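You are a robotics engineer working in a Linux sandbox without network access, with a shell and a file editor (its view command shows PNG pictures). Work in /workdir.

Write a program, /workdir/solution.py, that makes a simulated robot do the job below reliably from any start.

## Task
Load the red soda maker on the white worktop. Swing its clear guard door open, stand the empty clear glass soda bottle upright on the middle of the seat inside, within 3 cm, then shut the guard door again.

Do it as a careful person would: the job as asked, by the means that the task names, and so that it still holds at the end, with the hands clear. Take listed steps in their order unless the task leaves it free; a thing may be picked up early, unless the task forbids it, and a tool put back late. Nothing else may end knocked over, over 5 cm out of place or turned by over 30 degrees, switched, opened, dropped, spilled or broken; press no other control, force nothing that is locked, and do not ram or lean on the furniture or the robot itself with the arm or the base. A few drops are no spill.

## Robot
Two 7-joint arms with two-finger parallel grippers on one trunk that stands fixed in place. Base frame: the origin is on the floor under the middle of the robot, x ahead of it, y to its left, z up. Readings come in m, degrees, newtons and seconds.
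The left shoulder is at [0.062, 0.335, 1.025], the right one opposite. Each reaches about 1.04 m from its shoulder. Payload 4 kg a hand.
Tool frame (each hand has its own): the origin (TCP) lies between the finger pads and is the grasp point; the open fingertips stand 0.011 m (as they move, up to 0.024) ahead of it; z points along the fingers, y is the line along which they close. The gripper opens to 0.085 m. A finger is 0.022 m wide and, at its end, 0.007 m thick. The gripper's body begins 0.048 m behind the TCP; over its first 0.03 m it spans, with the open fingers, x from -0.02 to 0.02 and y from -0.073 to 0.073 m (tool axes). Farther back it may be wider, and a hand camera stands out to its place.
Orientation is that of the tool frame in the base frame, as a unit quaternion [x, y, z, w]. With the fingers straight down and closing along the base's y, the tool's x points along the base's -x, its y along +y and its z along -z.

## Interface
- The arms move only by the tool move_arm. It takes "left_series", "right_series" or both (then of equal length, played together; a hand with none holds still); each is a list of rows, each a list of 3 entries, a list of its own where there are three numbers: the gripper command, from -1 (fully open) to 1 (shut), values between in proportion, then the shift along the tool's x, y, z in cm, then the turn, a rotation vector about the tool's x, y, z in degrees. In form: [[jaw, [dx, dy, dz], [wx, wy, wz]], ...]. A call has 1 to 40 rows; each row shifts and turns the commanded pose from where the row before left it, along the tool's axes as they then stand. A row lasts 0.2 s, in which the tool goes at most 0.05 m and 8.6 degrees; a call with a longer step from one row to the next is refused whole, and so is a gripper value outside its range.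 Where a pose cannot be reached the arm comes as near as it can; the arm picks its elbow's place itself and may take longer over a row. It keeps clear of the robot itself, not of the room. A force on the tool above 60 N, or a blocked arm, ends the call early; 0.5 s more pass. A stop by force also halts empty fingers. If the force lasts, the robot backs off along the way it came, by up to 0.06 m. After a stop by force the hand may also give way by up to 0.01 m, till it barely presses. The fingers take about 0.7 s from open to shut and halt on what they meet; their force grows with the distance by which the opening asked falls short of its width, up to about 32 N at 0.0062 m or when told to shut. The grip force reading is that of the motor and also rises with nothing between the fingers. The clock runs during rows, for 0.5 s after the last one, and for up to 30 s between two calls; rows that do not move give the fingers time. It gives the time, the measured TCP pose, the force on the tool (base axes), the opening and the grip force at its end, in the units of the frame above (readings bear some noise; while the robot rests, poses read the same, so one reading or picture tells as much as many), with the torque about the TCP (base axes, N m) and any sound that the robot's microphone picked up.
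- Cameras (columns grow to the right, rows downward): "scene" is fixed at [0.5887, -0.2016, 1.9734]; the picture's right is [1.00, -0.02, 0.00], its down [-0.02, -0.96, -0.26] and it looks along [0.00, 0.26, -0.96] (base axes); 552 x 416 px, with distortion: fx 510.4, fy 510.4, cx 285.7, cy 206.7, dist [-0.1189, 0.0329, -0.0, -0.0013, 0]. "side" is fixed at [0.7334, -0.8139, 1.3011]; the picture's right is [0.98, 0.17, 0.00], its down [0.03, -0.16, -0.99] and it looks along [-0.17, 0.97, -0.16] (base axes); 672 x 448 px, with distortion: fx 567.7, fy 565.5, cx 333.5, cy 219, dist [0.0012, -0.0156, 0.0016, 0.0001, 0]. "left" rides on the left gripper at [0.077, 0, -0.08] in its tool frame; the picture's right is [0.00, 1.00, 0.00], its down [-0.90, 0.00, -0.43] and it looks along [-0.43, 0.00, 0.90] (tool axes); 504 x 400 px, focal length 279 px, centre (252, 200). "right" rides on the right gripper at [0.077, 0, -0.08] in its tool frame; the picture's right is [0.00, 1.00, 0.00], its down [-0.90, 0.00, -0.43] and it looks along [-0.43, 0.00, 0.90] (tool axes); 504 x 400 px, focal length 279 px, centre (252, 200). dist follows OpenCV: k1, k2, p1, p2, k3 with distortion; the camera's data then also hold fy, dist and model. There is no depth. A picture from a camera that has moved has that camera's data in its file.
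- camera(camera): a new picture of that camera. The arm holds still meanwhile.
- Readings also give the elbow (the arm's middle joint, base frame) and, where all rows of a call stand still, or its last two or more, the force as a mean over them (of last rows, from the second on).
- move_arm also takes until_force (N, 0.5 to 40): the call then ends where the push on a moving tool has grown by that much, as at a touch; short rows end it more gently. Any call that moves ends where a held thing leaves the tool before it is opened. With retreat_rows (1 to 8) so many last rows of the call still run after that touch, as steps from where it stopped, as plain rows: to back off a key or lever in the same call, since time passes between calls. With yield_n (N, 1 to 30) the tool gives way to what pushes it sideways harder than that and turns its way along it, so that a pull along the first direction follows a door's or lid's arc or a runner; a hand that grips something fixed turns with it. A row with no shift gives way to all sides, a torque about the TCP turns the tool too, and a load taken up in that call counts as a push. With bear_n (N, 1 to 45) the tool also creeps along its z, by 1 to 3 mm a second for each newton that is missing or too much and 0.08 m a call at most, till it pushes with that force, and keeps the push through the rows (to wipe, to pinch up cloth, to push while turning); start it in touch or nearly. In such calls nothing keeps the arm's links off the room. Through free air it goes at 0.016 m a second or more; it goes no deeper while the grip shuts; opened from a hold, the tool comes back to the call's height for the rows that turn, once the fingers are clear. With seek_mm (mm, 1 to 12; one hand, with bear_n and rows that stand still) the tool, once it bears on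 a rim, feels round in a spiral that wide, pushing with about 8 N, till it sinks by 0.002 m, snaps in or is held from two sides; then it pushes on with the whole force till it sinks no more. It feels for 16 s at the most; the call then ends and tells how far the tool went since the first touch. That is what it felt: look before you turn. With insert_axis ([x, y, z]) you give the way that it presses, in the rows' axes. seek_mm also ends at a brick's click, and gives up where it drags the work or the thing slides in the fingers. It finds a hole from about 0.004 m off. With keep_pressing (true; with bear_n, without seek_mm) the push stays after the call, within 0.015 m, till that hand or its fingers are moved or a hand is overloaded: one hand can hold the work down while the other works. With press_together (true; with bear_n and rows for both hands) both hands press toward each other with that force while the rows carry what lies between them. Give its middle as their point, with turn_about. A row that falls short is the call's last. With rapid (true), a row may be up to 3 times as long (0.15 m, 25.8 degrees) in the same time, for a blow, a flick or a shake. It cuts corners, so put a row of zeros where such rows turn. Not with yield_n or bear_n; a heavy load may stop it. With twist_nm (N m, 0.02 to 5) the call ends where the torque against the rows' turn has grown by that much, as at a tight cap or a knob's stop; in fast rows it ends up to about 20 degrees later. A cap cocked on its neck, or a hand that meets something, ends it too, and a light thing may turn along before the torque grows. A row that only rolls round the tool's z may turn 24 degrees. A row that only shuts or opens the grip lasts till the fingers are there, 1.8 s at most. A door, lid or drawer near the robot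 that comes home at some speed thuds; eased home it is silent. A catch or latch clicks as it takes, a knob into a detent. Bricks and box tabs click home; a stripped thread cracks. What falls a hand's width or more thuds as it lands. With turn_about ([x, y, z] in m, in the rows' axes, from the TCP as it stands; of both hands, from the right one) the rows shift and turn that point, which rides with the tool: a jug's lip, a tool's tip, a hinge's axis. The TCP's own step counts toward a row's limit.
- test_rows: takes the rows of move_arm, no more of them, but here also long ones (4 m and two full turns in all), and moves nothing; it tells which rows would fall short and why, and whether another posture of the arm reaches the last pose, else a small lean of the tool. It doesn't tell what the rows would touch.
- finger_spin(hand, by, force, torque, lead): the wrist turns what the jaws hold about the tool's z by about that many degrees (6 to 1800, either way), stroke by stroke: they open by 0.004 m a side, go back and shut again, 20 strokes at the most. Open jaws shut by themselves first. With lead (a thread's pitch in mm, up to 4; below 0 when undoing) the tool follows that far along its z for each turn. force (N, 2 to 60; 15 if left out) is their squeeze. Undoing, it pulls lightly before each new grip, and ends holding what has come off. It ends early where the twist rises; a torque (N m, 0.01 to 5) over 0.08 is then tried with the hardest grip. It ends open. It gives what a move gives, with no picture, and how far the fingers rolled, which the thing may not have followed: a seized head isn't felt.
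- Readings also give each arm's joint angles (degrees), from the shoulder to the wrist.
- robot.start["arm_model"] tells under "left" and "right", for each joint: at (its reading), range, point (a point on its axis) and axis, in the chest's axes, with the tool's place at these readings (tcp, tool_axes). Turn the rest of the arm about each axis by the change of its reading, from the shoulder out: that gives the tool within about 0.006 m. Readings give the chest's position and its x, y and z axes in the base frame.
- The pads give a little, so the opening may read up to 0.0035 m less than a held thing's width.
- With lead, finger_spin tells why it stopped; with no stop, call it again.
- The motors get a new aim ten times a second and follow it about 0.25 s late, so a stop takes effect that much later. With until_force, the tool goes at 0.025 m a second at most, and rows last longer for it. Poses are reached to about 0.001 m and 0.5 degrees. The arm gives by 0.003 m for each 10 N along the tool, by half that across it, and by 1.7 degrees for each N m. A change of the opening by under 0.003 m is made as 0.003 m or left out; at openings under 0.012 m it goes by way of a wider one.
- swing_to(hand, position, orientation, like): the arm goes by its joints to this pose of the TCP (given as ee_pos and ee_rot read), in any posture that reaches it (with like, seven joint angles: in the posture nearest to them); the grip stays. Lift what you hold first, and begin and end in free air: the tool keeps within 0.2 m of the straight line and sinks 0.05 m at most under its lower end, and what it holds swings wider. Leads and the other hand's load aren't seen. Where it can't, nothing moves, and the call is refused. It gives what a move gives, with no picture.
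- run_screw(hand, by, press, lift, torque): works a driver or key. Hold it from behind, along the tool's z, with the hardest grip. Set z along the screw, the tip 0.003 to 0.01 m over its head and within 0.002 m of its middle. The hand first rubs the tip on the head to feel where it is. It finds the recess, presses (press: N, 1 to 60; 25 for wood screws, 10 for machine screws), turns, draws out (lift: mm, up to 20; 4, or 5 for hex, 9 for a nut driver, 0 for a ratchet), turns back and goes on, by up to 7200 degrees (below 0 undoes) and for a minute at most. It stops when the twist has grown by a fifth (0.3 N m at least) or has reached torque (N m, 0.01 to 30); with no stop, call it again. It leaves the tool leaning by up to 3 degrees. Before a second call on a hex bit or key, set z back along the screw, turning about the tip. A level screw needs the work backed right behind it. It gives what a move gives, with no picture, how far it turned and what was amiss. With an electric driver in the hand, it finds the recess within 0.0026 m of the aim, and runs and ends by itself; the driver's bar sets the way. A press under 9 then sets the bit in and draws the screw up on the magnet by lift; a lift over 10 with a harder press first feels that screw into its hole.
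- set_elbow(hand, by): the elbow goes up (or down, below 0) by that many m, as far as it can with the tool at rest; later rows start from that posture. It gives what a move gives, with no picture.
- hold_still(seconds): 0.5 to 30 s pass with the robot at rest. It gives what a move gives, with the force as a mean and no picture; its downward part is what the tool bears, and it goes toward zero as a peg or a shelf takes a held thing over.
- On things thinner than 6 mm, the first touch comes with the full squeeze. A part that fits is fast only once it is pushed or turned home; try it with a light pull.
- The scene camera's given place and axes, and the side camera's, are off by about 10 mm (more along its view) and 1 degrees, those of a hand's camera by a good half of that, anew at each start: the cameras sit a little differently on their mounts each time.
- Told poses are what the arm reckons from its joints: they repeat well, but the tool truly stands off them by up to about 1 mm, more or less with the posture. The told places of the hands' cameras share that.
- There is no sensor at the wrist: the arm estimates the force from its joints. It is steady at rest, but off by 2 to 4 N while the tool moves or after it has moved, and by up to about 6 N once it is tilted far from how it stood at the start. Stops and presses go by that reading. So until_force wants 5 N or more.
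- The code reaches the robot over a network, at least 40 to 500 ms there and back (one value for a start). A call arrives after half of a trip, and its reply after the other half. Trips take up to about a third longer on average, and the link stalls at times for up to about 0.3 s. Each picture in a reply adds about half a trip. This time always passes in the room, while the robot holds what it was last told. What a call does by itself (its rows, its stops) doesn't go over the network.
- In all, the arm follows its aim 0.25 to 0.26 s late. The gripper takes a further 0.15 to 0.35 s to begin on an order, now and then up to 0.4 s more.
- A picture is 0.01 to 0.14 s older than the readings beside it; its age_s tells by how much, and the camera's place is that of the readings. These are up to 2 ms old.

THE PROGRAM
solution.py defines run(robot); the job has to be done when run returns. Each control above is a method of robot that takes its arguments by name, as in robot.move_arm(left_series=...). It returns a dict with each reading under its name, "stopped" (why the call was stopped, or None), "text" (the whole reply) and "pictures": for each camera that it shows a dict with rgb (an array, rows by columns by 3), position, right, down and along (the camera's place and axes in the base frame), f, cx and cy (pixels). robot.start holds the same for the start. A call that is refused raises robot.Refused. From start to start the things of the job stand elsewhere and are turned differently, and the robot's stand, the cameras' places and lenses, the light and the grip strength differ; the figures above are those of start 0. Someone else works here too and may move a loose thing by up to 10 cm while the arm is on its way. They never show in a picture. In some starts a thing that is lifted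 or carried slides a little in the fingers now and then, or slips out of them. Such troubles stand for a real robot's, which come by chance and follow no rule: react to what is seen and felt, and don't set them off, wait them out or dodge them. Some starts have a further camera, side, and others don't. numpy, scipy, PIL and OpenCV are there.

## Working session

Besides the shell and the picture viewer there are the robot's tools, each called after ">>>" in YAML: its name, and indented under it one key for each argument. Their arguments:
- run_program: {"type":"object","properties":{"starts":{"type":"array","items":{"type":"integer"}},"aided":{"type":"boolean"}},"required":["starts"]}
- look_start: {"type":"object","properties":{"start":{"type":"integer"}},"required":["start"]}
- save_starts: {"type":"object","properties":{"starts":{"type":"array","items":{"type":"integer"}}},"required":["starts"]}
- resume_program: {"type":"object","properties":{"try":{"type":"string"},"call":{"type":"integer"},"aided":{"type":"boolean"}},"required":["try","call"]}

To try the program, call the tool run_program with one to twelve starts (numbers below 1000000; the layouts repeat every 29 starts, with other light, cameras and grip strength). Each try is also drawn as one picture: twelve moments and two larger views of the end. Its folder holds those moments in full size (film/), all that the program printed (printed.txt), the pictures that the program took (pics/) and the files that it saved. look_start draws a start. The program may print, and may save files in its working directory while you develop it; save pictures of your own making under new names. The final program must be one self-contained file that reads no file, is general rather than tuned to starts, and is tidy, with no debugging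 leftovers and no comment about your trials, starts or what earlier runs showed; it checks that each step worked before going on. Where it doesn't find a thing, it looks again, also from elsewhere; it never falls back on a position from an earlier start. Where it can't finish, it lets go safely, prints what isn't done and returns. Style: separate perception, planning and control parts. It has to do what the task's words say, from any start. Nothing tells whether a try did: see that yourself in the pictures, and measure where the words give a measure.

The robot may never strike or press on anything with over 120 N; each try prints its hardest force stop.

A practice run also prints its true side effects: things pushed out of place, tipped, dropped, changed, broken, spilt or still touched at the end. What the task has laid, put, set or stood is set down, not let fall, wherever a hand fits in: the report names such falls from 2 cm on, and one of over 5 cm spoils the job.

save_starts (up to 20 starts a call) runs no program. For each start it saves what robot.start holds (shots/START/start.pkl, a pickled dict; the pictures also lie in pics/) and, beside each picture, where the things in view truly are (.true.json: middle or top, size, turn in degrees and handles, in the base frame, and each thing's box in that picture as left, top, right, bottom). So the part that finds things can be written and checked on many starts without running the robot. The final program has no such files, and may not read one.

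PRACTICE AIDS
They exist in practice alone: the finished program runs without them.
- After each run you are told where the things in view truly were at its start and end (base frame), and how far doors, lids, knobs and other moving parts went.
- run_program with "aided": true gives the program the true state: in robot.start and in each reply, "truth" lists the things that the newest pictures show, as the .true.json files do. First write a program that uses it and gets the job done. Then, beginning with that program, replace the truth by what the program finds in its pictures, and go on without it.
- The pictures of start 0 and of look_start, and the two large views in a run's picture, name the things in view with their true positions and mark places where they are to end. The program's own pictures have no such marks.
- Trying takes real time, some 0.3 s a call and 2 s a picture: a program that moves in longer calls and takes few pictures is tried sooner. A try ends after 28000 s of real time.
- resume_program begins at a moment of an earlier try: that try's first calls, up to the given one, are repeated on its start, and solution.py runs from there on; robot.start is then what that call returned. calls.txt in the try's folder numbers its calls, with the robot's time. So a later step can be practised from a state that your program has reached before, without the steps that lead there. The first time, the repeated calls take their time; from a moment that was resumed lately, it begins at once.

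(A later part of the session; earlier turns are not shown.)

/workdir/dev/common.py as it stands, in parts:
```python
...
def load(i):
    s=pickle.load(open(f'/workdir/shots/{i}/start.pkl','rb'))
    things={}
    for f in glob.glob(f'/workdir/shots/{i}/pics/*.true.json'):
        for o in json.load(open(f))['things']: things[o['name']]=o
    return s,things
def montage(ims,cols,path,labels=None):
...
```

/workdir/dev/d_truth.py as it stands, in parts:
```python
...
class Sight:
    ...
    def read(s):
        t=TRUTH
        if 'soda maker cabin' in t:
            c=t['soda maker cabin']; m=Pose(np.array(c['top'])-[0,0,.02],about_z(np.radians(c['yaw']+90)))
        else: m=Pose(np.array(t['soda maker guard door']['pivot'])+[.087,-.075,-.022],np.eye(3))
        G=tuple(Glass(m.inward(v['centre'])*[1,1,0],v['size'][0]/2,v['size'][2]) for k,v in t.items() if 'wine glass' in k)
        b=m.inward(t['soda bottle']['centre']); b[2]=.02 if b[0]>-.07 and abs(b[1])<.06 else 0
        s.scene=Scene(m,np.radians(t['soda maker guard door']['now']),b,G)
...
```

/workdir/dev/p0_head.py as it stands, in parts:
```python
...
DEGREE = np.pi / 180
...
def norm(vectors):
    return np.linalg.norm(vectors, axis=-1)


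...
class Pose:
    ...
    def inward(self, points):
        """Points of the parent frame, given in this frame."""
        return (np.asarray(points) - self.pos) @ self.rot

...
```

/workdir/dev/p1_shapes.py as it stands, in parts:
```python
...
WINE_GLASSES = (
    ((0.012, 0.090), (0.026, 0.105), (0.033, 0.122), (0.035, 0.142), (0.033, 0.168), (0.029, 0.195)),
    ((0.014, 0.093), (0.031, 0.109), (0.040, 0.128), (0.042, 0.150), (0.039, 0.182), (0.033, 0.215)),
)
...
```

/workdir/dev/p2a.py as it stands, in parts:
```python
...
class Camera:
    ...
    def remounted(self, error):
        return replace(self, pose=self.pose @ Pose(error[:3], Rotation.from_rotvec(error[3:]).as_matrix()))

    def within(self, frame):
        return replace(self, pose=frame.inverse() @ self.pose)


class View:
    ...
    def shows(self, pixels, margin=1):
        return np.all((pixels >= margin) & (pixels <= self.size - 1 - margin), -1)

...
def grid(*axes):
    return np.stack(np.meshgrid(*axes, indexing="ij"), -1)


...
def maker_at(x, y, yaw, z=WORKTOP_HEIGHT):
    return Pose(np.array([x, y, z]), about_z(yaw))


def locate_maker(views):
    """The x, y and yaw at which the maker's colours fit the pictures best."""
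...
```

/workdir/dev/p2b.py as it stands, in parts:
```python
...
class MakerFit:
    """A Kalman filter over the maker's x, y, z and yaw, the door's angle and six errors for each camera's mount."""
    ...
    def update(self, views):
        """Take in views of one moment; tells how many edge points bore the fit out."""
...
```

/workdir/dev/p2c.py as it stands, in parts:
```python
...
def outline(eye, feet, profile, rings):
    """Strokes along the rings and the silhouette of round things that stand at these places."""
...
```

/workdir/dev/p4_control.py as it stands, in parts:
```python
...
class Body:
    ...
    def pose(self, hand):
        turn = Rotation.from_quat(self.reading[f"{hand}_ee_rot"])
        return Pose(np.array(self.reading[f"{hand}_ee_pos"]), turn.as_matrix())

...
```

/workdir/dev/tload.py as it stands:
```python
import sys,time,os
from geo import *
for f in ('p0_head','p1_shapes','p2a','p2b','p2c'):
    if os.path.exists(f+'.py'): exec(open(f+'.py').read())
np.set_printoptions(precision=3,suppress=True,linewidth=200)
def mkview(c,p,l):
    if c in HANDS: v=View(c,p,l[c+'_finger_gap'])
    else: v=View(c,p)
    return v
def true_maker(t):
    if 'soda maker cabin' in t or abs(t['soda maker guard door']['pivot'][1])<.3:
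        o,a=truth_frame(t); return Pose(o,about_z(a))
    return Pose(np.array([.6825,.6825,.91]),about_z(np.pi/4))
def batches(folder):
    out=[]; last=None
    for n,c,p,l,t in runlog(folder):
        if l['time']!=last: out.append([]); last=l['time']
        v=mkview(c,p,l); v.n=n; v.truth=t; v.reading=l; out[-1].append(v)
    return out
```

>>> run_program:
  starts: [61,64,65,74,75,77,80,57,67,68,82,83]
  aided: true

```text
start 61: the program ran to its end; ended at 51 s after 26 calls; force stops 0; side effects: none; picture: runs/015_start61/film.png
truly, at the start (base frame, m): soda maker guard door middle [0.833, -0.007, 1.16], turned to 0.0 degrees (shut 0.0, open 110.0); soda bottle middle [0.773, 0.117, 1.035], turned 168.0 degrees; soda maker cabin top [0.915, 0.0, 0.93], turned -90.0 degrees; spotted white wine glass middle [0.625, 0.271, 1.007], turned 143.0 degrees; spotted red wine glass middle [0.625, 0.401, 1.017], turned 15.0 degrees
truly, at the end (base frame, m): soda maker guard door middle [0.833, -0.007, 1.16], turned to 0.0 degrees (shut 0.0, open 110.0); soda bottle middle [0.773, 0.117, 1.035], turned 168.0 degrees
truly, parts that move: soda maker guard door turns from 0 (shut) to 110 (open) degrees: 0 at the start, 0 to 0 on the way, 0 at the end; soda maker gas key slides from 0 (shut) to 3 (open) mm: -0 at the start, -0 to -0 on the way, -0 at the end; soda maker clamp lever turns from 0 (shut) to 85 (open) degrees: 0 at the start, 0 to 0 on the way, 0 at the end
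DEV plan left [  2. -25.  43.  90. -51.  90.  71.] 0.74 {}
DEV plan right [  4. -26.  43.  90. -50.  89.  70.] 0.75 {}
DEV plan left [ 10.  -0. -21.  53.  17.  96. -25.] 0.98 {}
DEV plan right [ 20.   5. -19.  48.  10.  93. -11.] 1.94 {}
DEV cpu 1

start 64: the program crashed; ended at 40 s after 21 calls; force stops 0; side effects: none; picture: runs/015_start64/film.png
truly, at the start (base frame, m): soda maker guard door middle [0.629, 0.619, 1.16], turned to 0.0 degrees (shut 0.0, open 110.0); soda bottle middle [0.353, 0.474, 1.035], turned -30.0 degrees; soda maker cabin top [0.682, 0.682, 0.93], turned -45.0 degrees; spotted white wine glass middle [0.281, 0.674, 1.007], turned -172.0 degrees
truly, at the end (base frame, m): soda maker guard door middle [0.629, 0.619, 1.16], turned to 0.0 degrees (shut 0.0, open 110.0); soda bottle middle [0.353, 0.474, 1.035], turned -30.0 degrees; soda maker cabin top [0.682, 0.682, 0.93], turned -45.0 degrees; soda maker gas key middle [0.613, 0.641, 1.416], slid to -0.0 (shut 0.0, open 0.003); soda maker clamp lever middle [0.565, 0.71, 1.529], turned to 0.0 degrees (shut 0.0, open 85.0); soda maker head middle [0.682, 0.682, 1.404], slid to 0.0 (shut 0.0, open 0.179)
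truly, parts that move: soda maker guard door turns from 0 (shut) to 110 (open) degrees: 0 at the start, 0 to 0 on the way, 0 at the end; soda maker gas key slides from 0 (shut) to 3 (open) mm: -0 at the start, -0 to -0 on the way, -0 at the end; soda maker clamp lever turns from 0 (shut) to 85 (open) degrees: 0 at the start, 0 to 0 on the way, 0 at the end; soda maker head slides from 0 (shut) to 179 (open) mm: 0 at the start, 0 to 0 on the way, 0 at the end
DEV plan left [ -6. -11. -43.  85.  63.  93. -78.] 1.77 {}
DEV plan right [ 74. -43.  63.  71. -25.  96.  59.] 2.18 {}
DEV plan left [-20. -30.   5.  82.  14.  94. -14.] 1.8 {}
Traceback (most recent call last):
  File "solution.py", line 927, in run
    t = _time.process_time(); _run(_Logged(robot)); print('DEV cpu', round(_time.process_time() - t))
                              ~~~~^^^^^^^^^^^^^^^^
  File "solution.py", line 895, in run
    job.begin(lookout_moves(job.scene, hand), [hand]); job.body.view(hand)
    ~~~~~~~~~^^^^^^^^^^^^^^^^^^^^^^^^^^^^^^^^^^^^^^^^
  File "solution.py", line 775, in begin
    raise Trouble("no arm finds a way")
<run_path>.Trouble: no arm finds a way

start 65: the program ran to its end; ended at 68 s after 33 calls; force stops 0; side effects: none; picture: runs/015_start65/film.png
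truly, at the start (base frame, m): soda maker guard door middle [0.883, -0.057, 1.16], turned to 0.0 degrees (shut 0.0, open 110.0); soda bottle middle [0.649, -0.184, 1.035], turned 164.0 degrees; soda maker cabin top [0.965, -0.05, 0.93], turned -90.0 degrees; spotted red wine glass middle [0.675, 0.195, 1.017], turned 15.0 degrees; spotted white wine glass middle [0.675, 0.065, 1.007], turned 143.0 degrees
truly, at the end (base frame, m): soda maker guard door middle [0.883, -0.057, 1.16], turned to 0.0 degrees (shut 0.0, open 110.0); soda bottle middle [0.649, -0.184, 1.035], turned 164.0 degrees; soda maker cabin top [0.965, -0.05, 0.93], turned -90.0 degrees
truly, parts that move: soda maker guard door turns from 0 (shut) to 110 (open) degrees: 0 at the start, 0 to 0 on the way, 0 at the end; soda maker gas key slides from 0 (shut) to 3 (open) mm: -0 at the start, -0 to -0 on the way, -0 at the end; soda maker clamp lever turns from 0 (shut) to 85 (open) degrees: 0 at the start, 0 to 0 on the way, 0 at the end
DEV plan left [  9. -27.  44.  90. -48.  87.  68.] 1.04 {}
DEV plan right [  2. -30.  36.  93. -45.  80.  63.] 0.78 {}
DEV plan left [ 32.  10.  -4.  42.  20.  98. -27.] 1.51 {}
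DEV plan right [ 41.  11.   6.  40.  18.  99. -28.] 1.77 {}
DEV cpu 1

start 74: the program ran to its end; ended at 48 s after 29 calls; force stops 0; side effects: none; picture: runs/015_start74/film.png
truly, at the start (base frame, m): soda maker guard door middle [0.833, -0.057, 1.16], turned to 0.0 degrees (shut 0.0, open 110.0); soda bottle middle [0.685, -0.187, 1.035], turned -90.0 degrees; soda maker cabin top [0.915, -0.05, 0.93], turned -90.0 degrees; spotted white wine glass middle [0.558, 0.17, 1.007], turned 143.0 degrees; spotted red wine glass middle [0.558, 0.3, 1.017], turned 15.0 degrees
truly, at the end (base frame, m): soda maker guard door middle [0.833, -0.057, 1.16], turned to 0.0 degrees (shut 0.0, open 110.0); soda bottle middle [0.685, -0.187, 1.035], turned -90.0 degrees; soda maker cabin top [0.915, -0.05, 0.93], turned -90.0 degrees; spotted red wine glass middle [0.558, 0.3, 1.017], turned 15.0 degrees
truly, parts that move: soda maker guard door turns from 0 (shut) to 110 (open) degrees: 0 at the start, 0 to 0 on the way, 0 at the end; soda maker gas key slides from 0 (shut) to 3 (open) mm: -0 at the start, -0 to -0 on the way, -0 at the end; soda maker clamp lever turns from 0 (shut) to 85 (open) degrees: 0 at the start, 0 to 0 on the way, 0 at the end
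DEV plan left [ 11. -26.  48.  89. -49.  90.  71.] 0.76 {}
DEV plan right [  1. -28.  39.  92. -48.  85.  67.] 0.76 {}
DEV plan left [ 30.   4. -12.  49.  24.  99. -32.] 1.5 {}
DEV plan right [ 14.   2. -32.  62.  25.  90. -39.] 1.71 {}
DEV cpu 1

start 75: the program ran to its end; ended at 41 s after 26 calls; force stops 0; side effects: none; picture: runs/015_start75/film.png
truly, at the start (base frame, m): soda maker guard door middle [0.833, -0.007, 1.16], turned to 0.0 degrees (shut 0.0, open 110.0); soda bottle middle [0.695, 0.161, 1.035], turned 98.0 degrees; soda maker cabin top [0.915, 0.0, 0.93], turned -90.0 degrees; spotted white wine glass middle [0.582, 0.22, 1.007], turned 143.0 degrees; spotted red wine glass middle [0.582, 0.35, 1.017], turned 15.0 degrees
truly, at the end (base frame, m): soda maker guard door middle [0.833, -0.007, 1.16], turned to 0.0 degrees (shut 0.0, open 110.0); soda bottle middle [0.695, 0.161, 1.035], turned 98.0 degrees; soda maker cabin top [0.915, 0.0, 0.93], turned -90.0 degrees; spotted red wine glass middle [0.582, 0.35, 1.017], turned 15.0 degrees
truly, parts that move: soda maker guard door turns from 0 (shut) to 110 (open) degrees: 0 at the start, 0 to 0 on the way, 0 at the end; soda maker gas key slides from 0 (shut) to 3 (open) mm: -0 at the start, -0 to -0 on the way, -0 at the end; soda maker clamp lever turns from 0 (shut) to 85 (open) degrees: 0 at the start, 0 to 0 on the way, 0 at the end
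DEV plan left [  3. -26.  43.  90. -50.  89.  70.] 0.74 {}
DEV plan right [  4. -26.  43.  90. -50.  89.  70.] 0.74 {}
DEV plan left [ 14.  -0. -17.  53.  17.  96. -25.] 0.97 {}
DEV plan right [ 20.   5. -20.  48.  10.  93. -11.] 1.94 {}
DEV cpu 1

start 77: the program ran to its end; ended at 42 s after 25 calls; force stops 0; side effects: none; picture: runs/015_start77/film.png
truly, at the start (base frame, m): soda maker guard door middle [0.833, -0.007, 1.16], turned to 0.0 degrees (shut 0.0, open 110.0); soda bottle middle [0.795, -0.158, 1.035], turned -8.0 degrees; soda maker cabin top [0.915, 0.0, 0.93], turned -90.0 degrees; spotted red wine glass middle [0.625, 0.189, 1.017], turned 15.0 degrees; spotted white wine glass middle [0.625, 0.059, 1.007], turned 143.0 degrees
truly, at the end (base frame, m): soda maker guard door middle [0.833, -0.007, 1.16], turned to 0.0 degrees (shut 0.0, open 110.0); soda bottle middle [0.795, -0.158, 1.035], turned -8.0 degrees; soda maker cabin top [0.915, 0.0, 0.93], turned -90.0 degrees
truly, parts that move: soda maker guard door turns from 0 (shut) to 110 (open) degrees: 0 at the start, 0 to 0 on the way, 0 at the end; soda maker gas key slides from 0 (shut) to 3 (open) mm: -0 at the start, -0 to -0 on the way, -0 at the end; soda maker clamp lever turns from 0 (shut) to 85 (open) degrees: 0 at the start, 0 to 0 on the way, 0 at the end
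DEV plan left [  4. -26.  43.  90. -50.  89.  70.] 0.74 {}
DEV plan right [  2. -25.  43.  90. -51.  90.  71.] 0.74 {}
DEV plan left [ 14.  -0. -17.  53.  17.  96. -25.] 0.97 {}
DEV plan right [ 18.   5. -22.  48.  10.  93. -11.] 1.95 {}
DEV cpu 1

start 80: the program ran to its end; ended at 45 s after 26 calls; force stops 0; side effects: none; picture: runs/015_start80/film.png
truly, at the start (base frame, m): soda maker guard door middle [0.833, -0.007, 1.16], turned to 0.0 degrees (shut 0.0, open 110.0); soda bottle middle [0.623, 0.113, 1.035], turned -89.0 degrees; soda maker cabin top [0.915, 0.0, 0.93], turned -90.0 degrees
truly, at the end (base frame, m): soda maker guard door middle [0.833, -0.007, 1.16], turned to 0.0 degrees (shut 0.0, open 110.0); soda bottle middle [0.623, 0.113, 1.035], turned -89.0 degrees; soda maker cabin top [0.915, 0.0, 0.93], turned -90.0 degrees
truly, parts that move: soda maker guard door turns from 0 (shut) to 110 (open) degrees: 0 at the start, 0 to 0 on the way, 0 at the end; soda maker gas key slides from 0 (shut) to 3 (open) mm: -0 at the start, -0 to -0 on the way, -0 at the end; soda maker clamp lever turns from 0 (shut) to 85 (open) degrees: 0 at the start, 0 to 0 on the way, 0 at the end
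DEV plan left [  3. -26.  43.  90. -51.  89.  70.] 0.74 {}
DEV plan right [  3. -25.  43.  90. -51.  90.  71.] 0.74 {}
DEV plan left [ 15.  -0. -16.  53.  17.  96. -25.] 0.97 {}
DEV plan right [ 18.   5. -22.  48.  10.  93. -11.] 1.95 {}
DEV cpu 1

start 57: the program ran to its end; ended at 46 s after 26 calls; force stops 0; side effects: none; picture: runs/015_start57/film.png
truly, at the start (base frame, m): soda maker guard door middle [0.883, -0.007, 1.16], turned to 0.0 degrees (shut 0.0, open 110.0); soda bottle middle [0.732, -0.142, 1.035], turned -10.0 degrees; soda maker cabin top [0.965, 0.0, 0.93], turned -90.0 degrees
truly, at the end (base frame, m): soda maker guard door middle [0.883, -0.007, 1.16], turned to 0.0 degrees (shut 0.0, open 110.0); soda bottle middle [0.732, -0.142, 1.035], turned -10.0 degrees; soda maker cabin top [0.965, 0.0, 0.93], turned -90.0 degrees
truly, parts that move: soda maker guard door turns from 0 (shut) to 110 (open) degrees: 0 at the start, 0 to 0 on the way, 0 at the end; soda maker gas key slides from 0 (shut) to 3 (open) mm: -0 at the start, -0 to -0 on the way, -0 at the end; soda maker clamp lever turns from 0 (shut) to 85 (open) degrees: 0 at the start, 0 to 0 on the way, 0 at the end
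DEV plan left [  4. -28.  40.  92. -47.  84.  66.] 0.76 {}
DEV plan right [  2. -27.  40.  92. -49.  86.  68.] 0.75 {}
DEV plan left [ 28.   5.   2.  47.  14.  95. -21.] 1.08 {}
DEV plan right [ 30.  12. -20.  50.  30.  92. -41.] 2.02 {}
DEV cpu 1

start 67: the program ran to its end; ended at 45 s after 26 calls; force stops 0; side effects: none; picture: runs/015_start67/film.png
truly, at the start (base frame, m): soda maker guard door middle [0.883, -0.007, 1.16], turned to 0.0 degrees (shut 0.0, open 110.0); soda bottle middle [0.566, 0.05, 1.035], turned -166.0 degrees; soda maker cabin top [0.965, 0.0, 0.93], turned -90.0 degrees; spotted white wine glass middle [0.675, 0.178, 1.007], turned 143.0 degrees; spotted red wine glass middle [0.675, 0.308, 1.017], turned 15.0 degrees
truly, at the end (base frame, m): soda maker guard door middle [0.883, -0.007, 1.16], turned to 0.0 degrees (shut 0.0, open 110.0); soda bottle middle [0.566, 0.05, 1.035], turned -166.0 degrees; soda maker cabin top [0.965, 0.0, 0.93], turned -90.0 degrees
truly, parts that move: soda maker guard door turns from 0 (shut) to 110 (open) degrees: 0 at the start, 0 to 0 on the way, 0 at the end; soda maker gas key slides from 0 (shut) to 3 (open) mm: -0 at the start, -0 to -0 on the way, -0 at the end; soda maker clamp lever turns from 0 (shut) to 85 (open) degrees: 0 at the start, 0 to 0 on the way, 0 at the end
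DEV plan left [ -1. -26.  40.  91. -50.  87.  69.] 0.76 {}
DEV plan right [  5. -29.  40.  91. -46.  84.  66.] 0.76 {}
DEV plan left [ 22.   6.  -6.  47.  16.  95. -21.] 1.06 {}
DEV plan right [ 30.  12. -21.  50.  30.  93. -41.] 2.02 {}
DEV cpu 1

start 68: the program ran to its end; ended at 53 s after 26 calls; force stops 0; side effects: none; picture: runs/015_start68/film.png
truly, at the start (base frame, m): soda maker guard door middle [0.883, 0.043, 1.16], turned to 0.0 degrees (shut 0.0, open 110.0); soda bottle middle [0.728, -0.193, 1.035], turned -5.0 degrees; soda maker cabin top [0.965, 0.05, 0.93], turned -90.0 degrees; spotted white wine glass middle [0.675, 0.212, 1.007], turned 143.0 degrees; spotted red wine glass middle [0.675, 0.342, 1.017], turned 15.0 degrees
truly, at the end (base frame, m): soda maker guard door middle [0.883, 0.043, 1.16], turned to 0.0 degrees (shut 0.0, open 110.0); soda bottle middle [0.728, -0.193, 1.035], turned -5.0 degrees; soda maker cabin top [0.965, 0.05, 0.93], turned -90.0 degrees
truly, parts that move: soda maker guard door turns from 0 (shut) to 110 (open) degrees: 0 at the start, 0 to 0 on the way, 0 at the end; soda maker gas key slides from 0 (shut) to 3 (open) mm: -0 at the start, -0 to -0 on the way, -0 at the end; soda maker clamp lever turns from 0 (shut) to 85 (open) degrees: 0 at the start, 0 to 0 on the way, 0 at the end
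DEV plan left [  7. -32.  37.  93. -41.  77.  60.] 0.8 {}
DEV plan right [  3. -25.  44.  90. -51.  90.  71.] 0.74 {}
DEV plan left [ 12.   3.  -5.  50.  10.  93. -14.] 0.82 {}
DEV plan right [ 51.  17.   5.  43.  24.  94. -40.] 2.39 {}
DEV cpu 1

start 82: the program ran to its end; ended at 61 s after 32 calls; force stops 0; side effects: none; picture: runs/015_start82/film.png
truly, at the start (base frame, m): soda maker guard door middle [0.833, -0.057, 1.16], turned to 0.0 degrees (shut 0.0, open 110.0); soda bottle middle [0.618, -0.247, 1.035], turned 95.0 degrees; soda maker cabin top [0.915, -0.05, 0.93], turned -90.0 degrees; spotted red wine glass middle [0.625, 0.26, 1.017], turned 15.0 degrees; spotted white wine glass middle [0.625, 0.13, 1.007], turned 143.0 degrees
truly, at the end (base frame, m): soda maker guard door middle [0.833, -0.057, 1.16], turned to 0.0 degrees (shut 0.0, open 110.0); soda bottle middle [0.618, -0.247, 1.035], turned 95.0 degrees
truly, parts that move: soda maker guard door turns from 0 (shut) to 110 (open) degrees: 0 at the start, 0 to 0 on the way, 0 at the end; soda maker gas key slides from 0 (shut) to 3 (open) mm: -0 at the start, -0 to -0 on the way, -0 at the end; soda maker clamp lever turns from 0 (shut) to 85 (open) degrees: 0 at the start, 0 to 0 on the way, 0 at the end
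DEV plan left [ 12. -26.  48.  89. -49.  90.  71.] 1.05 {}
DEV plan right [  2. -28.  39.  92. -48.  84.  66.] 0.76 {}
DEV plan left [ 21.   4. -23.  49.  25.  99. -33.] 1.53 {}
DEV plan right [ 16.   2. -29.  62.  25.  90. -39.] 1.71 {}
DEV cpu 1

start 83: the program ran to its end; ended at 42 s after 26 calls; force stops 0; side effects: none; picture: runs/015_start83/film.png
truly, at the start (base frame, m): soda maker guard door middle [0.833, -0.007, 1.16], turned to 0.0 degrees (shut 0.0, open 110.0); soda bottle middle [0.513, 0.057, 1.035], turned -75.0 degrees; soda maker cabin top [0.915, 0.0, 0.93], turned -90.0 degrees; spotted white wine glass middle [0.582, 0.22, 1.007], turned 143.0 degrees; spotted red wine glass middle [0.582, 0.35, 1.017], turned 15.0 degrees
truly, at the end (base frame, m): soda maker guard door middle [0.833, -0.007, 1.16], turned to 0.0 degrees (shut 0.0, open 110.0); soda bottle middle [0.513, 0.057, 1.035], turned -75.0 degrees; soda maker cabin top [0.915, 0.0, 0.93], turned -90.0 degrees; spotted red wine glass middle [0.582, 0.35, 1.017], turned 15.0 degrees
truly, parts that move: soda maker guard door turns from 0 (shut) to 110 (open) degrees: 0 at the start, 0 to 0 on the way, 0 at the end; soda maker gas key slides from 0 (shut) to 3 (open) mm: -0 at the start, -0 to -0 on the way, -0 at the end; soda maker clamp lever turns from 0 (shut) to 85 (open) degrees: 0 at the start, 0 to 0 on the way, 0 at the end
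DEV plan left [  3. -25.  43.  90. -51.  90.  71.] 0.74 {}
DEV plan right [  6. -27.  44.  90. -49.  88.  69.] 0.74 {}
DEV plan left [ 11.  -0. -20.  53.  17.  96. -25.] 0.98 {}
DEV plan right [ 21.   5. -19.  48.  10.  93. -11.] 1.94 {}
DEV cpu 1
```

```bash
cd /workdir/dev; cat > t12.py <<'E'
exec(open('tload.py').read())
import io,contextlib
def err(F,m):
    M=F.maker; return np.r_[m.inward(M.pos)*1000,np.degrees(np.arctan2(*(m.rot.T@M.rot)[[1,0],0])),np.degrees(F.door)].round(1)
for f in sorted(glob.glob('/workdir/runs/'+sys.argv[1]))[int(sys.argv[2])::2]:
    B=batches(f)[:4]; m=true_maker(B[0][0].truth)
    with contextlib.redirect_stdout(io.StringIO()) as o: g=locate_maker(B[1])
    print(f[14:],o.getvalue()[17:-1],(m.inward([g[0],g[1],.91])[:2]*1000).round(),round(np.degrees(g[2]-np.arctan2(m.rot[1,0],m.rot[0,0])),1),end=' ')
    R=[]
    for d in (0,-4,4):
        F=MakerFit([v.name for v in B[0]],g[0],g[1],g[2]+d*DEGREE); n=F.update(B[1]); R.append((n,F)); print('%.0f:%.1f'%(n,err(F,m)[3]),end=' ')
    F=max(R,key=lambda r:r[0])[1]; print(err(F,m),end=' ')
    for b in B[2:]:
        if len(b)==1: n=F.update(b); print('%.0f'%n,err(F,m),end=' ')
    print()
E
python t12.py '0[01][895]*' 0 > /tmp/o1 & python t12.py '0[01][895]*' 1 > /tmp/o2; wait; cat /tmp/o1 /tmp/o2 | tr -s ' '
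```

```text
008_start0 117.5 [-7. 8.] 0.0 600:0.1 367:-1.2 530:0.8 [-3.9 -2.2 -1. 0.1 0. ] 75 [-1. -0.6 -0.4 0.2 0.2] 51 [-0.7 -0.9 -0.4 0.1 0.2] 
009_start28 89.7 [3. 8.] 1.5 401:0.1 410:-0.1 330:0.6 [-1.6 -0.6 -0.2 -0.1 0.2] 95 [-0.8 0.6 -0.2 -0. 0.1] 64 [-0.6 0.7 -0.1 -0.1 0. ] 
009_start35 113.0 [-5. -7.] -1.5 605:-0.0 656:-0.3 550:0.2 [-3.5 -2.6 -0.3 -0.3 0.2] 94 [-3. -2. -0.5 -0.2 0.2] 64 [-2.9 -1.7 -0.4 -0.1 0.2] 
009_start41 116.2 [-1. -8.] 0.0 571:0.0 552:-0.3 448:0.4 [-0.3 -3.2 0. 0. 0.2] 79 [ 0.4 0.2 -0.2 0.2 0.4] 60 [ 0.2 0.3 -0.4 0.2 0.4] 
009_start46 123.5 [7. 8.] 0.0 566:0.2 467:-0.2 420:0.8 [2.3 2.6 0.5 0.2 0.3] 
009_start51 128.7 [15. -8.] 2.0 639:-0.1 653:-0.2 221:5.5 [ 2.9 -4.2 1.1 -0.2 0.1] 
015_start57 131.3 [3. 8.] 1.5 539:0.1 505:-0.0 357:2.6 [-1.4 0.7 -0.6 0.1 0.4] 79 [ 0.5 0.3 -0. 0.1 0.3] 75 [-0.7 1.7 0.1 0.1 0.4] 
015_start64 123.0 [6. 6.] 1.0 496:0.6 529:0.1 440:1.4 [ 1.7 1.9 -0.8 0.1 0.6] 54 [-0.5 1.9 -0.9 0.3 0.8] 
015_start67 141.3 [3. 8.] 0.0 575:0.1 604:-0.2 566:0.3 [ 1.1 1. 0.4 -0.2 0.3] 69 [ 1.2 -0.6 0.6 -0.1 0.4] 76 [-1.4 2.1 0.8 -0.1 0.4] 
015_start74 114.9 [ 7. -2.] 1.5 652:0.0 586:-0.1 316:2.8 [-2.5 -1.7 -0.8 0. -0.1] 85 [-2.2 -3.7 -0.3 0.1 -0.1] 60 [-2.3 -2.8 -0. 0.1 0.1] 
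015_start77 77.2 [-15. 8.] -3.0 388:-0.4 382:-1.5 467:0.3 [-4.2 -0.8 0.2 0.3 0.6] 85 [-2.5 -1.3 0.4 0.3 0.5] 100 [-2.1 -1.1 0.8 0.3 0.3] 
015_start82 126.4 [15. -2.] 1.5 626:0.1 608:-0.0 299:3.5 [-0.7 0.1 0.4 0.1 -0.1] 76 [-1.5 -2.8 1. 0. -0.1] 58 [-2.3 -0.5 1.2 0.1 0.1] Traceback (most recent call last):
  File "/workdir/dev/t12.py", line 6, in <module>
    B=batches(f)[:4]; m=true_maker(B[0][0].truth)
      ~~~~~~~^^^
  File "<string>", line 16, in batches
  File "/workdir/dev/geo.py", line 30, in runlog
    with open(folder+'/log.pkl','rb') as f:
         ~~~~^^^^^^^^^^^^^^^^^^^^^^^^
FileNotFoundError: [Errno 2] No such file or directory: '/workdir/runs/005_start13/log.pkl'
```

```bash
cd /workdir/dev; sed -i "s#sorted(glob.glob('/workdir/runs/'+sys.argv\[1\]))#sorted(os.path.dirname(g) for g in glob.glob('/workdir/runs/'+sys.argv[1]+'/log.pkl'))#" t12.py; python t12.py '0[01][895]*' 1 | tr -s ' '
```

```text
008_start3 136.8 [15. 0.] 3.0 535:0.2 491:0.0 398:3.5 [ 8. -3.4 0.6 0.2 0.4] 
009_start34 121.5 [7. 0.] 1.5 532:0.3 499:-0.1 368:1.8 [ 1.6 -0.9 0.4 0.3 0.7] 85 [1.6 0.6 0.3 0.3 0.6] 74 [1.2 0.3 0.1 0.3 0.6] 
009_start38 135.7 [3. 0.] 2.0 576:-0.0 639:-0.1 391:2.4 [-2.8 -3.2 0.8 -0.1 0.2] 99 [-2.6 -0.8 1. -0. 0.1] 53 [-2.3 -1. 1. -0. 0. ] 
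009_start45 69.8 [9. 4.] 0.0 420:-0.1 423:-0.2 382:0.3 [ 1.5 -1.6 0.4 -0.2 0.6] 114 [ 0.3 -0.1 0.1 -0.1 0.4] 56 [ 0.2 -0.4 -0.1 -0.1 0.4] 
009_start48 60.6 [ 7. -16.] -8.0 186:-6.4 181:-12.6 349:-0.5 [ 4.2 -3.1 0.7 -0.5 2.1] 79 [ 2.9 0.9 0.4 -0.3 1.7] 47 [ 2.8 1.3 0.6 -0.3 1.5] 
009_start54 131.0 [15. 0.] 1.5 728:0.1 734:0.0 487:1.2 [ 3.6 -1.1 1. 0. 0.2] 102 [1.1 1.3 0.9 0. 0. ] 62 [1. 0.6 0.9 0. 0. ] 
015_start61 111.6 [-1. -8.] -1.5 509:-0.0 380:-1.1 582:0.2 [-1.7 -1.2 0.2 0.2 0.1] 72 [-2.8 -2.3 0.3 0.1 0. ] 84 [-3. -1.3 0.6 0.1 0.2] 
015_start65 133.2 [-5. -4.] -1.5 500:-0.0 237:-2.0 479:0.5 [-2.4 1.2 -0.3 -0. 0.4] 80 [-2.4 0.2 0.4 -0. 0.2] 80 [-2.3 0.4 0.4 0. 0.3] 
015_start68 102.1 [-5. 2.] 3.5 485:0.4 532:0.3 417:3.3 [-0.2 -1.5 -0. 0.3 0.9] 77 [-0.1 -1.7 -0.3 0.3 0.7] 69 [-0.5 -1.6 0.3 0.2 0.4] 
015_start75 144.2 [-7. -8.] 2.0 697:0.2 714:0.1 573:2.1 [-3.1 -0.5 0.1 0.1 -0.1] 80 [-5.7 -1. -0.5 0. -0.2] 97 [-4.8 -1.2 -0.2 0. -0.2] 
015_start80 114.1 [ -1. -16.] 1.5 552:0.0 486:-0.2 312:2.3 [-0. -3.2 -0.1 0. 0.4] 74 [-1.4 -2.4 -0.8 0.1 0.2] 77 [-1.2 -3.8 -0.5 0. 0.1] 
015_start83 130.0 [-1. 0.] 0.0 662:0.0 646:-0.1 642:1.0 [ 0.3 -2.4 0.4 0. 0.3] 83 [ 0. -2.9 0.2 0.1 0.2] 95 [-0.8 -2.8 0.5 -0. 0.3] 
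```

```bash
cd /workdir/dev; cat > t13.py <<'E'
exec(open('tload.py').read())
import pickle
D=[];ims=[]
for f in sorted(glob.glob('/workdir/runs/015*')):
    B=batches(f); g=locate_maker(B[1]); R=[]
    for d in (0,-4,4):
        F=MakerFit([v.name for v in B[0]],g[0],g[1],g[2]+d*DEGREE); R.append((F.update(B[1]),F))
    F=max(R,key=lambda r:r[0])[1]
    for b in B[2:]: F.update(b)
    m=true_maker(B[0][0].truth); t={}
    _,t0=load(int(f.split('start')[1])%29); t.update(t0)
    for b in B: t.update(b[-1].truth)
    D.append((f,F.state,F.slots,t)); ims+=[b[0].rgb.astype(np.uint8) for b in B[2:]]
pickle.dump(D,open('states2.pkl','wb'))
montage([ims[i] for i in (0,1,2,5,6,7,8,9,10,17,18,22)],4,'../view/a.png')
E
python t13.py >/dev/null
```

```text
(no output)
```

View /workdir/view/a.png

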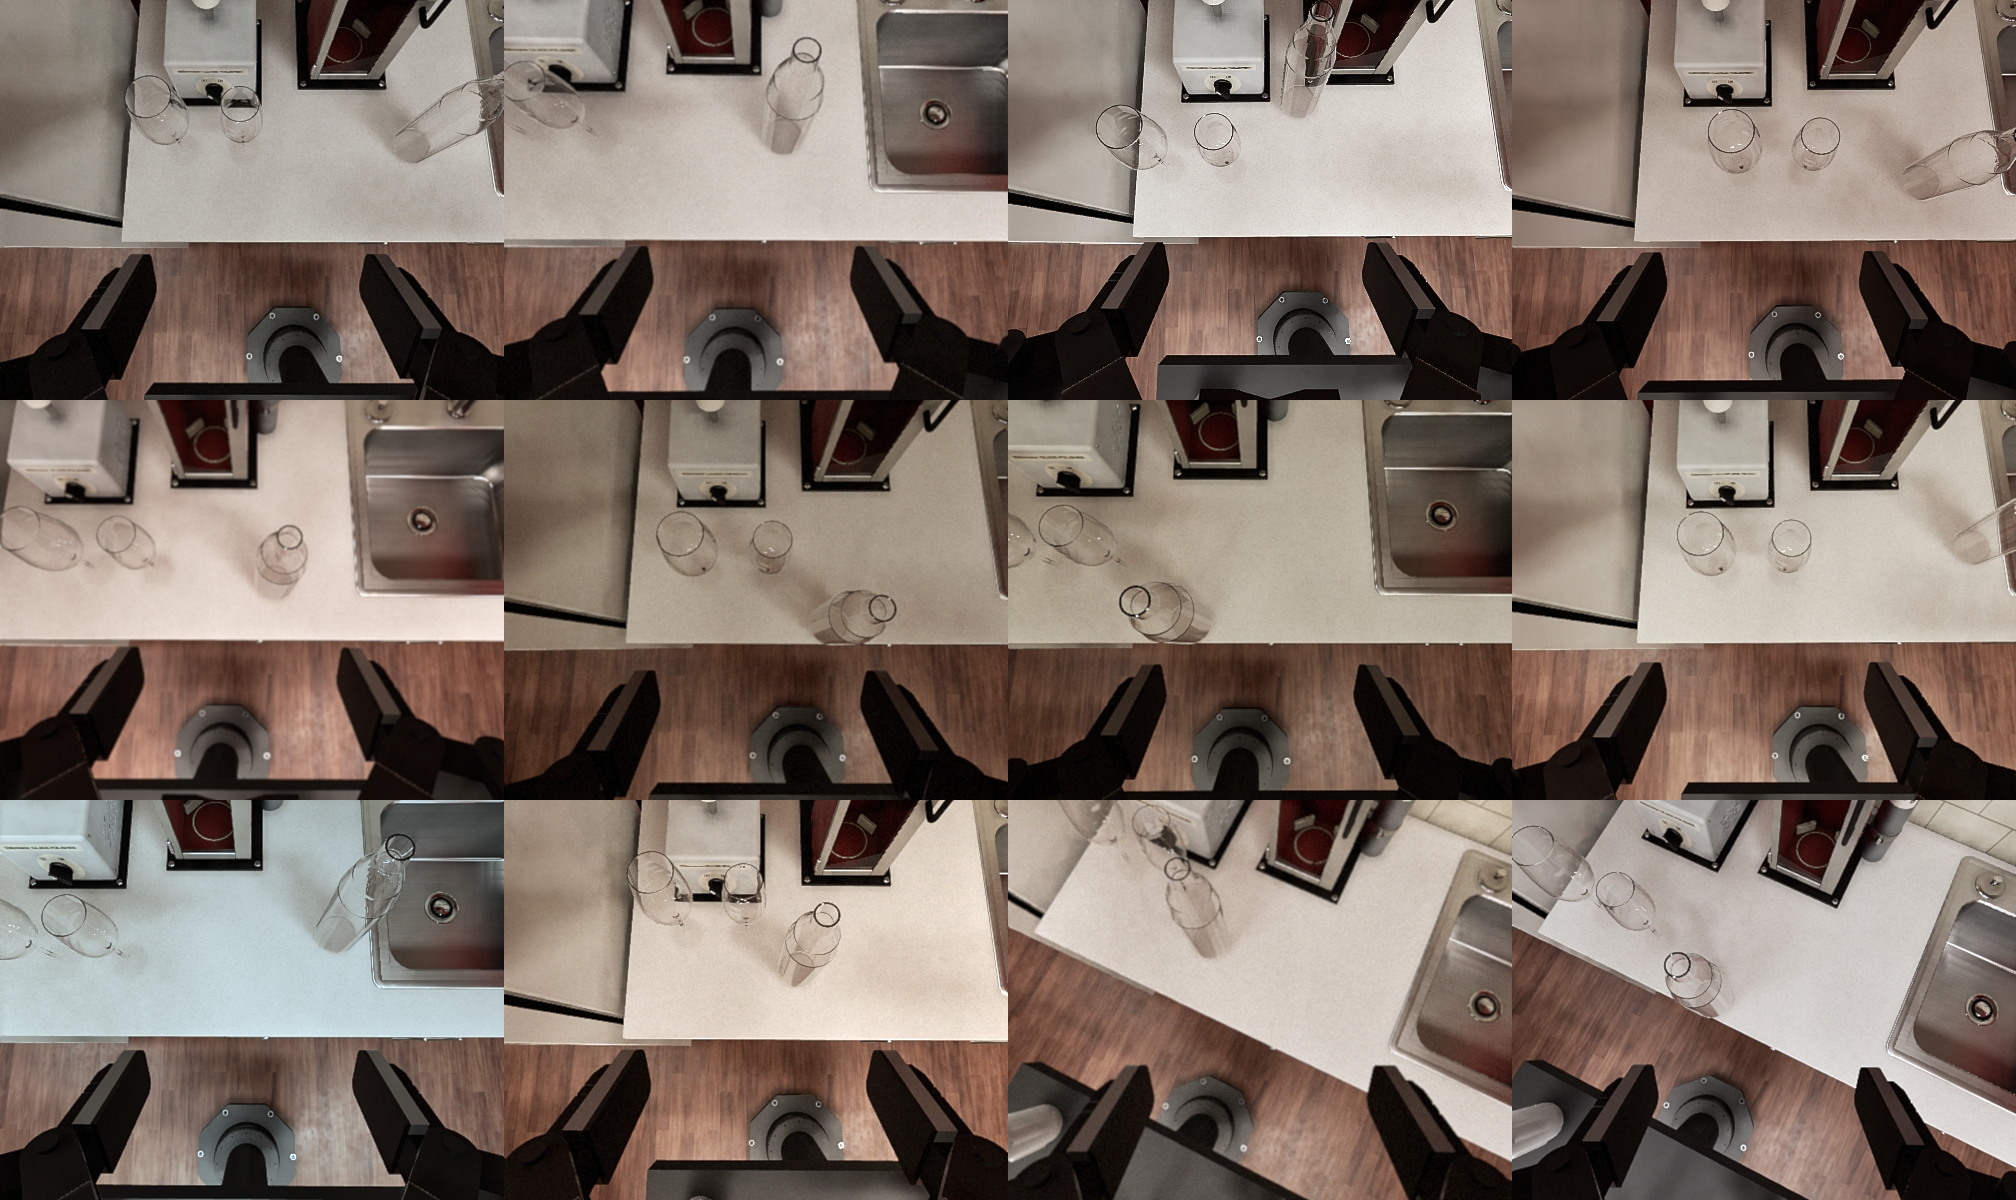

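```bash
cd /workdir/dev; cat > t14.py <<'E'
exec(open('tload.py').read())
import pickle
def layers(image,blur,win,floor,clip,grad=0):
    image=cv2.GaussianBlur(np.log(image+30),(0,0),blur)
    xx,xy,yy,gx,gy=(cv2.Sobel(image,cv2.CV_32F,*o,ksize=3)/k for o,k in (((2,0),4),((1,1),4),((0,2),4),((1,0),8),((0,1),8)))
    a=np.arange(12,dtype=np.float32)[:,None,None]*np.pi/12
    b=np.sin(a)**2*xx-np.sin(2*a)*xy+np.cos(a)**2*yy
    e=cv2.GaussianBlur((b**2).mean(0)+grad*(gx**2+gy**2),(0,0),win)
    return np.tanh(b/np.sqrt(e+floor*np.percentile(e,25))/clip).astype(np.float32)
SH={'soda bottle':(((.0407,.006),(.0407,.158),(.0375,.178),(.033,.194),(.0172,.226),(.0172,.25)),((.016,.25),(.0335,.194))),'spotted white wine glass':(WINE_GLASSES[0],(WINE_GLASSES[0][-1],)),'spotted red wine glass':(WINE_GLASSES[1],(WINE_GLASSES[1][-1],))}
def data():
  for f,st,sl,t in pickle.load(open('states2.pkl','rb')):
    B=batches(f); M=maker_at(*st[[0,1,3,2]]); V=[b[0] for b in B[2:]]
    yield f[-2:],V,[v.told.remounted(st[sl[v.name]]).within(M) for v in V],M,t
if __name__=='__main__':
  VAR=eval(sys.argv[2]); step=.0025
  key=[k for k in SH if sys.argv[1] in k][0]; prof,rings=SH[key]
  G=grid(np.arange(-.43,.0,step),np.arange(-.32,.44,step),[0.])[:,:,0]; res=[]
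  for name,V,C,M,t in data():
    if key not in t: continue
    p=M.inward(t[key]['centre']); near=norm(G[...,:2]-p[:2])<.012
    oth=np.min([norm(G[...,:2]-M.inward(t[o]['centre'])[:2]) for o in SH if o in t and (o==key or 'wine' in o and 'wine' in key)],0)>.05
    maps=[[] for _ in VAR]
    for v,c in zip(V,C):
        a,e=map(c.project,outline(c.pose.pos,G.reshape(-1,3),prof,rings)); s=e-a; mid=(a+e)/2
        d=np.round(np.arctan2(s[...,1],s[...,0])*12/np.pi).astype(int)%12
        x,y=(np.clip(mid[...,k]+.5,0,v.size[k]-1).astype(int) for k in (0,1)); idx=(d*v.size[1]+y)*v.size[0]+x
        n=(idx.shape[1]-20*len(rings))//2
        for m,var in zip(maps,VAR):
            o=dict(blur=.9,win=3,floor=4,clip=2,grad=0,sil=1,sh=1); o.update(var)
            w=np.minimum(norm(s),4); w[:,:2*n]*=o['sil']; w[:,2*n+20:]*=o['sh']; w=w/np.sqrt((w*w).sum(1,keepdims=True)/3+1)*v.shows(mid)
            r=layers(v.rgb.mean(2),*[o[k] for k in ('blur','win','floor','clip','grad')]).ravel()[idx]*w
            m.append(ndimage.maximum_filter(r.sum(1).reshape(G.shape[:2]),5))
    row=[]
    for m in maps: S=sum(m); row.append((S[near].max(),S[oth].max()))
    res.append(row); print(name,' '.join('%.1f/%.1f'%r for r in row),'|',' '.join('%.1f/%.1f'%(a[near].max(),a[oth].max()) for a in maps[0]),flush=True)
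  res=np.array(res); q=res[...,0]/res[...,1]; print('mean',q.mean(0).round(2),'min',q.min(0).round(2))
E
V="[{},dict(sil=0),dict(sil=.4),dict(sil=.4,sh=.4),dict(sil=.4,blur=1.3),dict(sil=.4,floor=16),dict(sil=.4,clip=1),dict(sil=.4,grad=.2)]"
python t14.py bottle "$V" > /tmp/o1 & (python t14.py white "$V"; python t14.py red "$V" | tail -n1) > /tmp/o2; wait; cat /tmp/o1 /tmp/o2
```

```text
57 8.3/4.8 6.1/3.6 7.0/3.5 7.6/3.9 8.0/4.1 6.8/3.4 8.2/5.0 6.3/3.0 | 3.7/3.2 5.6/2.9
61 3.9/5.7 2.8/3.8 2.7/4.4 3.1/4.2 3.3/5.0 2.7/4.2 3.6/6.3 2.6/3.6 | 2.4/3.0 1.5/3.4
64 4.0/3.0 5.1/2.8 4.8/2.5 4.6/3.0 5.5/2.6 4.7/2.4 5.5/3.8 4.4/2.1 | 4.0/3.0
65 8.0/5.5 6.4/4.1 7.5/4.5 7.4/4.0 8.5/5.9 7.2/4.3 9.1/6.2 6.6/3.9 | 3.1/3.2 5.6/2.9
67 8.9/5.3 11.1/3.8 10.5/4.1 9.8/3.7 11.7/4.4 10.3/4.0 11.8/6.1 9.7/3.2 | 4.4/3.6 4.5/2.6
68 6.8/4.6 5.0/3.7 6.4/3.6 7.0/3.6 6.3/3.9 6.3/3.4 7.9/4.8 5.8/2.9 | 1.3/3.3 5.5/3.1
74 11.9/4.7 6.8/4.2 9.3/4.7 10.1/5.2 10.5/4.8 8.9/4.3 11.5/6.2 8.1/3.9 | 3.2/3.1 8.7/2.9
75 7.6/5.4 8.3/4.1 8.4/4.0 8.7/4.1 9.5/5.2 8.2/3.8 10.3/5.8 7.7/3.4 | 4.5/3.2 3.1/3.3
77 11.2/6.8 5.5/4.5 9.0/4.6 9.8/4.8 9.9/4.8 8.7/4.4 10.9/6.7 8.1/3.9 | 4.2/4.8 7.1/3.4
80 9.4/5.2 10.3/4.3 10.4/4.6 10.1/4.3 11.5/4.6 10.2/4.4 12.2/5.9 9.6/4.2 | 5.4/3.2 4.1/3.1
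82 5.6/4.7 3.7/4.0 4.9/4.3 5.9/3.9 5.5/4.8 4.9/4.2 5.6/5.3 4.5/4.0 | 2.0/3.8 3.7/2.9
83 7.6/5.6 10.4/3.8 9.5/4.2 8.6/4.5 11.0/5.5 9.4/4.1 10.5/5.6 8.8/3.9 | 2.8/3.4 4.8/3.3
mean [1.53 1.76 1.85 1.88 1.85 1.88 1.58 1.98] min [0.68 0.74 0.62 0.74 0.65 0.64 0.57 0.71]
57 5.8/4.9 5.6/3.8 6.0/4.6 6.0/4.6 6.6/4.9 5.7/4.3 7.5/6.0 5.4/4.1 | 3.1/3.1 2.7/2.7
61 10.9/4.2 8.5/4.3 10.1/4.3 10.1/4.3 11.4/4.9 9.6/4.2 12.1/6.3 9.3/3.6 | 4.5/2.9 6.4/2.5
64 5.2/3.1 4.2/2.6 4.9/2.9 4.9/2.9 5.6/3.0 4.6/2.9 6.0/3.8 4.4/2.2 | 5.2/3.1
65 10.3/5.4 9.3/4.7 10.2/5.2 10.2/5.2 12.0/5.4 9.8/5.0 12.1/7.3 9.2/4.4 | 5.7/3.1 4.6/2.7
67 11.0/4.6 9.3/3.8 10.6/4.2 10.6/4.2 11.9/4.6 10.0/4.2 13.0/5.6 9.6/3.8 | 4.4/3.3 6.6/2.4
68 10.0/4.2 8.3/3.8 9.5/3.9 9.5/3.9 11.8/4.3 9.3/3.9 11.0/5.8 8.9/3.2 | 5.4/3.1 4.6/2.3
74 7.3/4.7 6.0/4.2 6.8/4.3 6.8/4.3 9.3/4.8 6.7/4.3 8.0/6.1 6.3/3.7 | 3.8/2.8 3.5/2.5
75 9.5/4.3 7.8/4.0 8.6/4.0 8.6/4.0 11.0/4.3 8.4/3.7 10.0/5.7 8.1/3.3 | 4.9/2.6 4.5/2.3
77 11.0/5.5 8.9/4.8 10.3/5.4 10.3/5.4 12.3/5.8 10.1/5.2 11.7/7.8 9.8/4.3 | 4.6/3.6 6.3/2.3
80 6.3/4.3 5.0/3.9 6.0/3.9 6.0/3.9 6.4/4.3 5.6/3.8 7.8/5.6 5.4/3.5 | 2.6/2.6 3.7/2.7
82 13.1/4.5 11.8/4.5 13.0/4.3 13.0/4.3 13.4/4.9 12.6/4.2 15.3/6.7 11.9/3.3 | 6.2/2.9 6.9/2.6
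83 9.4/4.7 7.6/3.9 8.8/4.3 8.8/4.3 11.1/4.5 8.6/4.3 10.2/5.7 8.2/3.9 | 3.3/2.7 6.0/2.6
mean [2.02 1.9  2.03 2.03 2.2  2.02 1.72 2.25] min [1.18 1.28 1.31 1.31 1.34 1.34 1.25 1.32]
mean [1.56 1.21 1.44 1.44 1.55 1.45 1.24 1.59] min [0.79 0.66 0.79 0.79 0.89 0.77 0.74 0.81]
```

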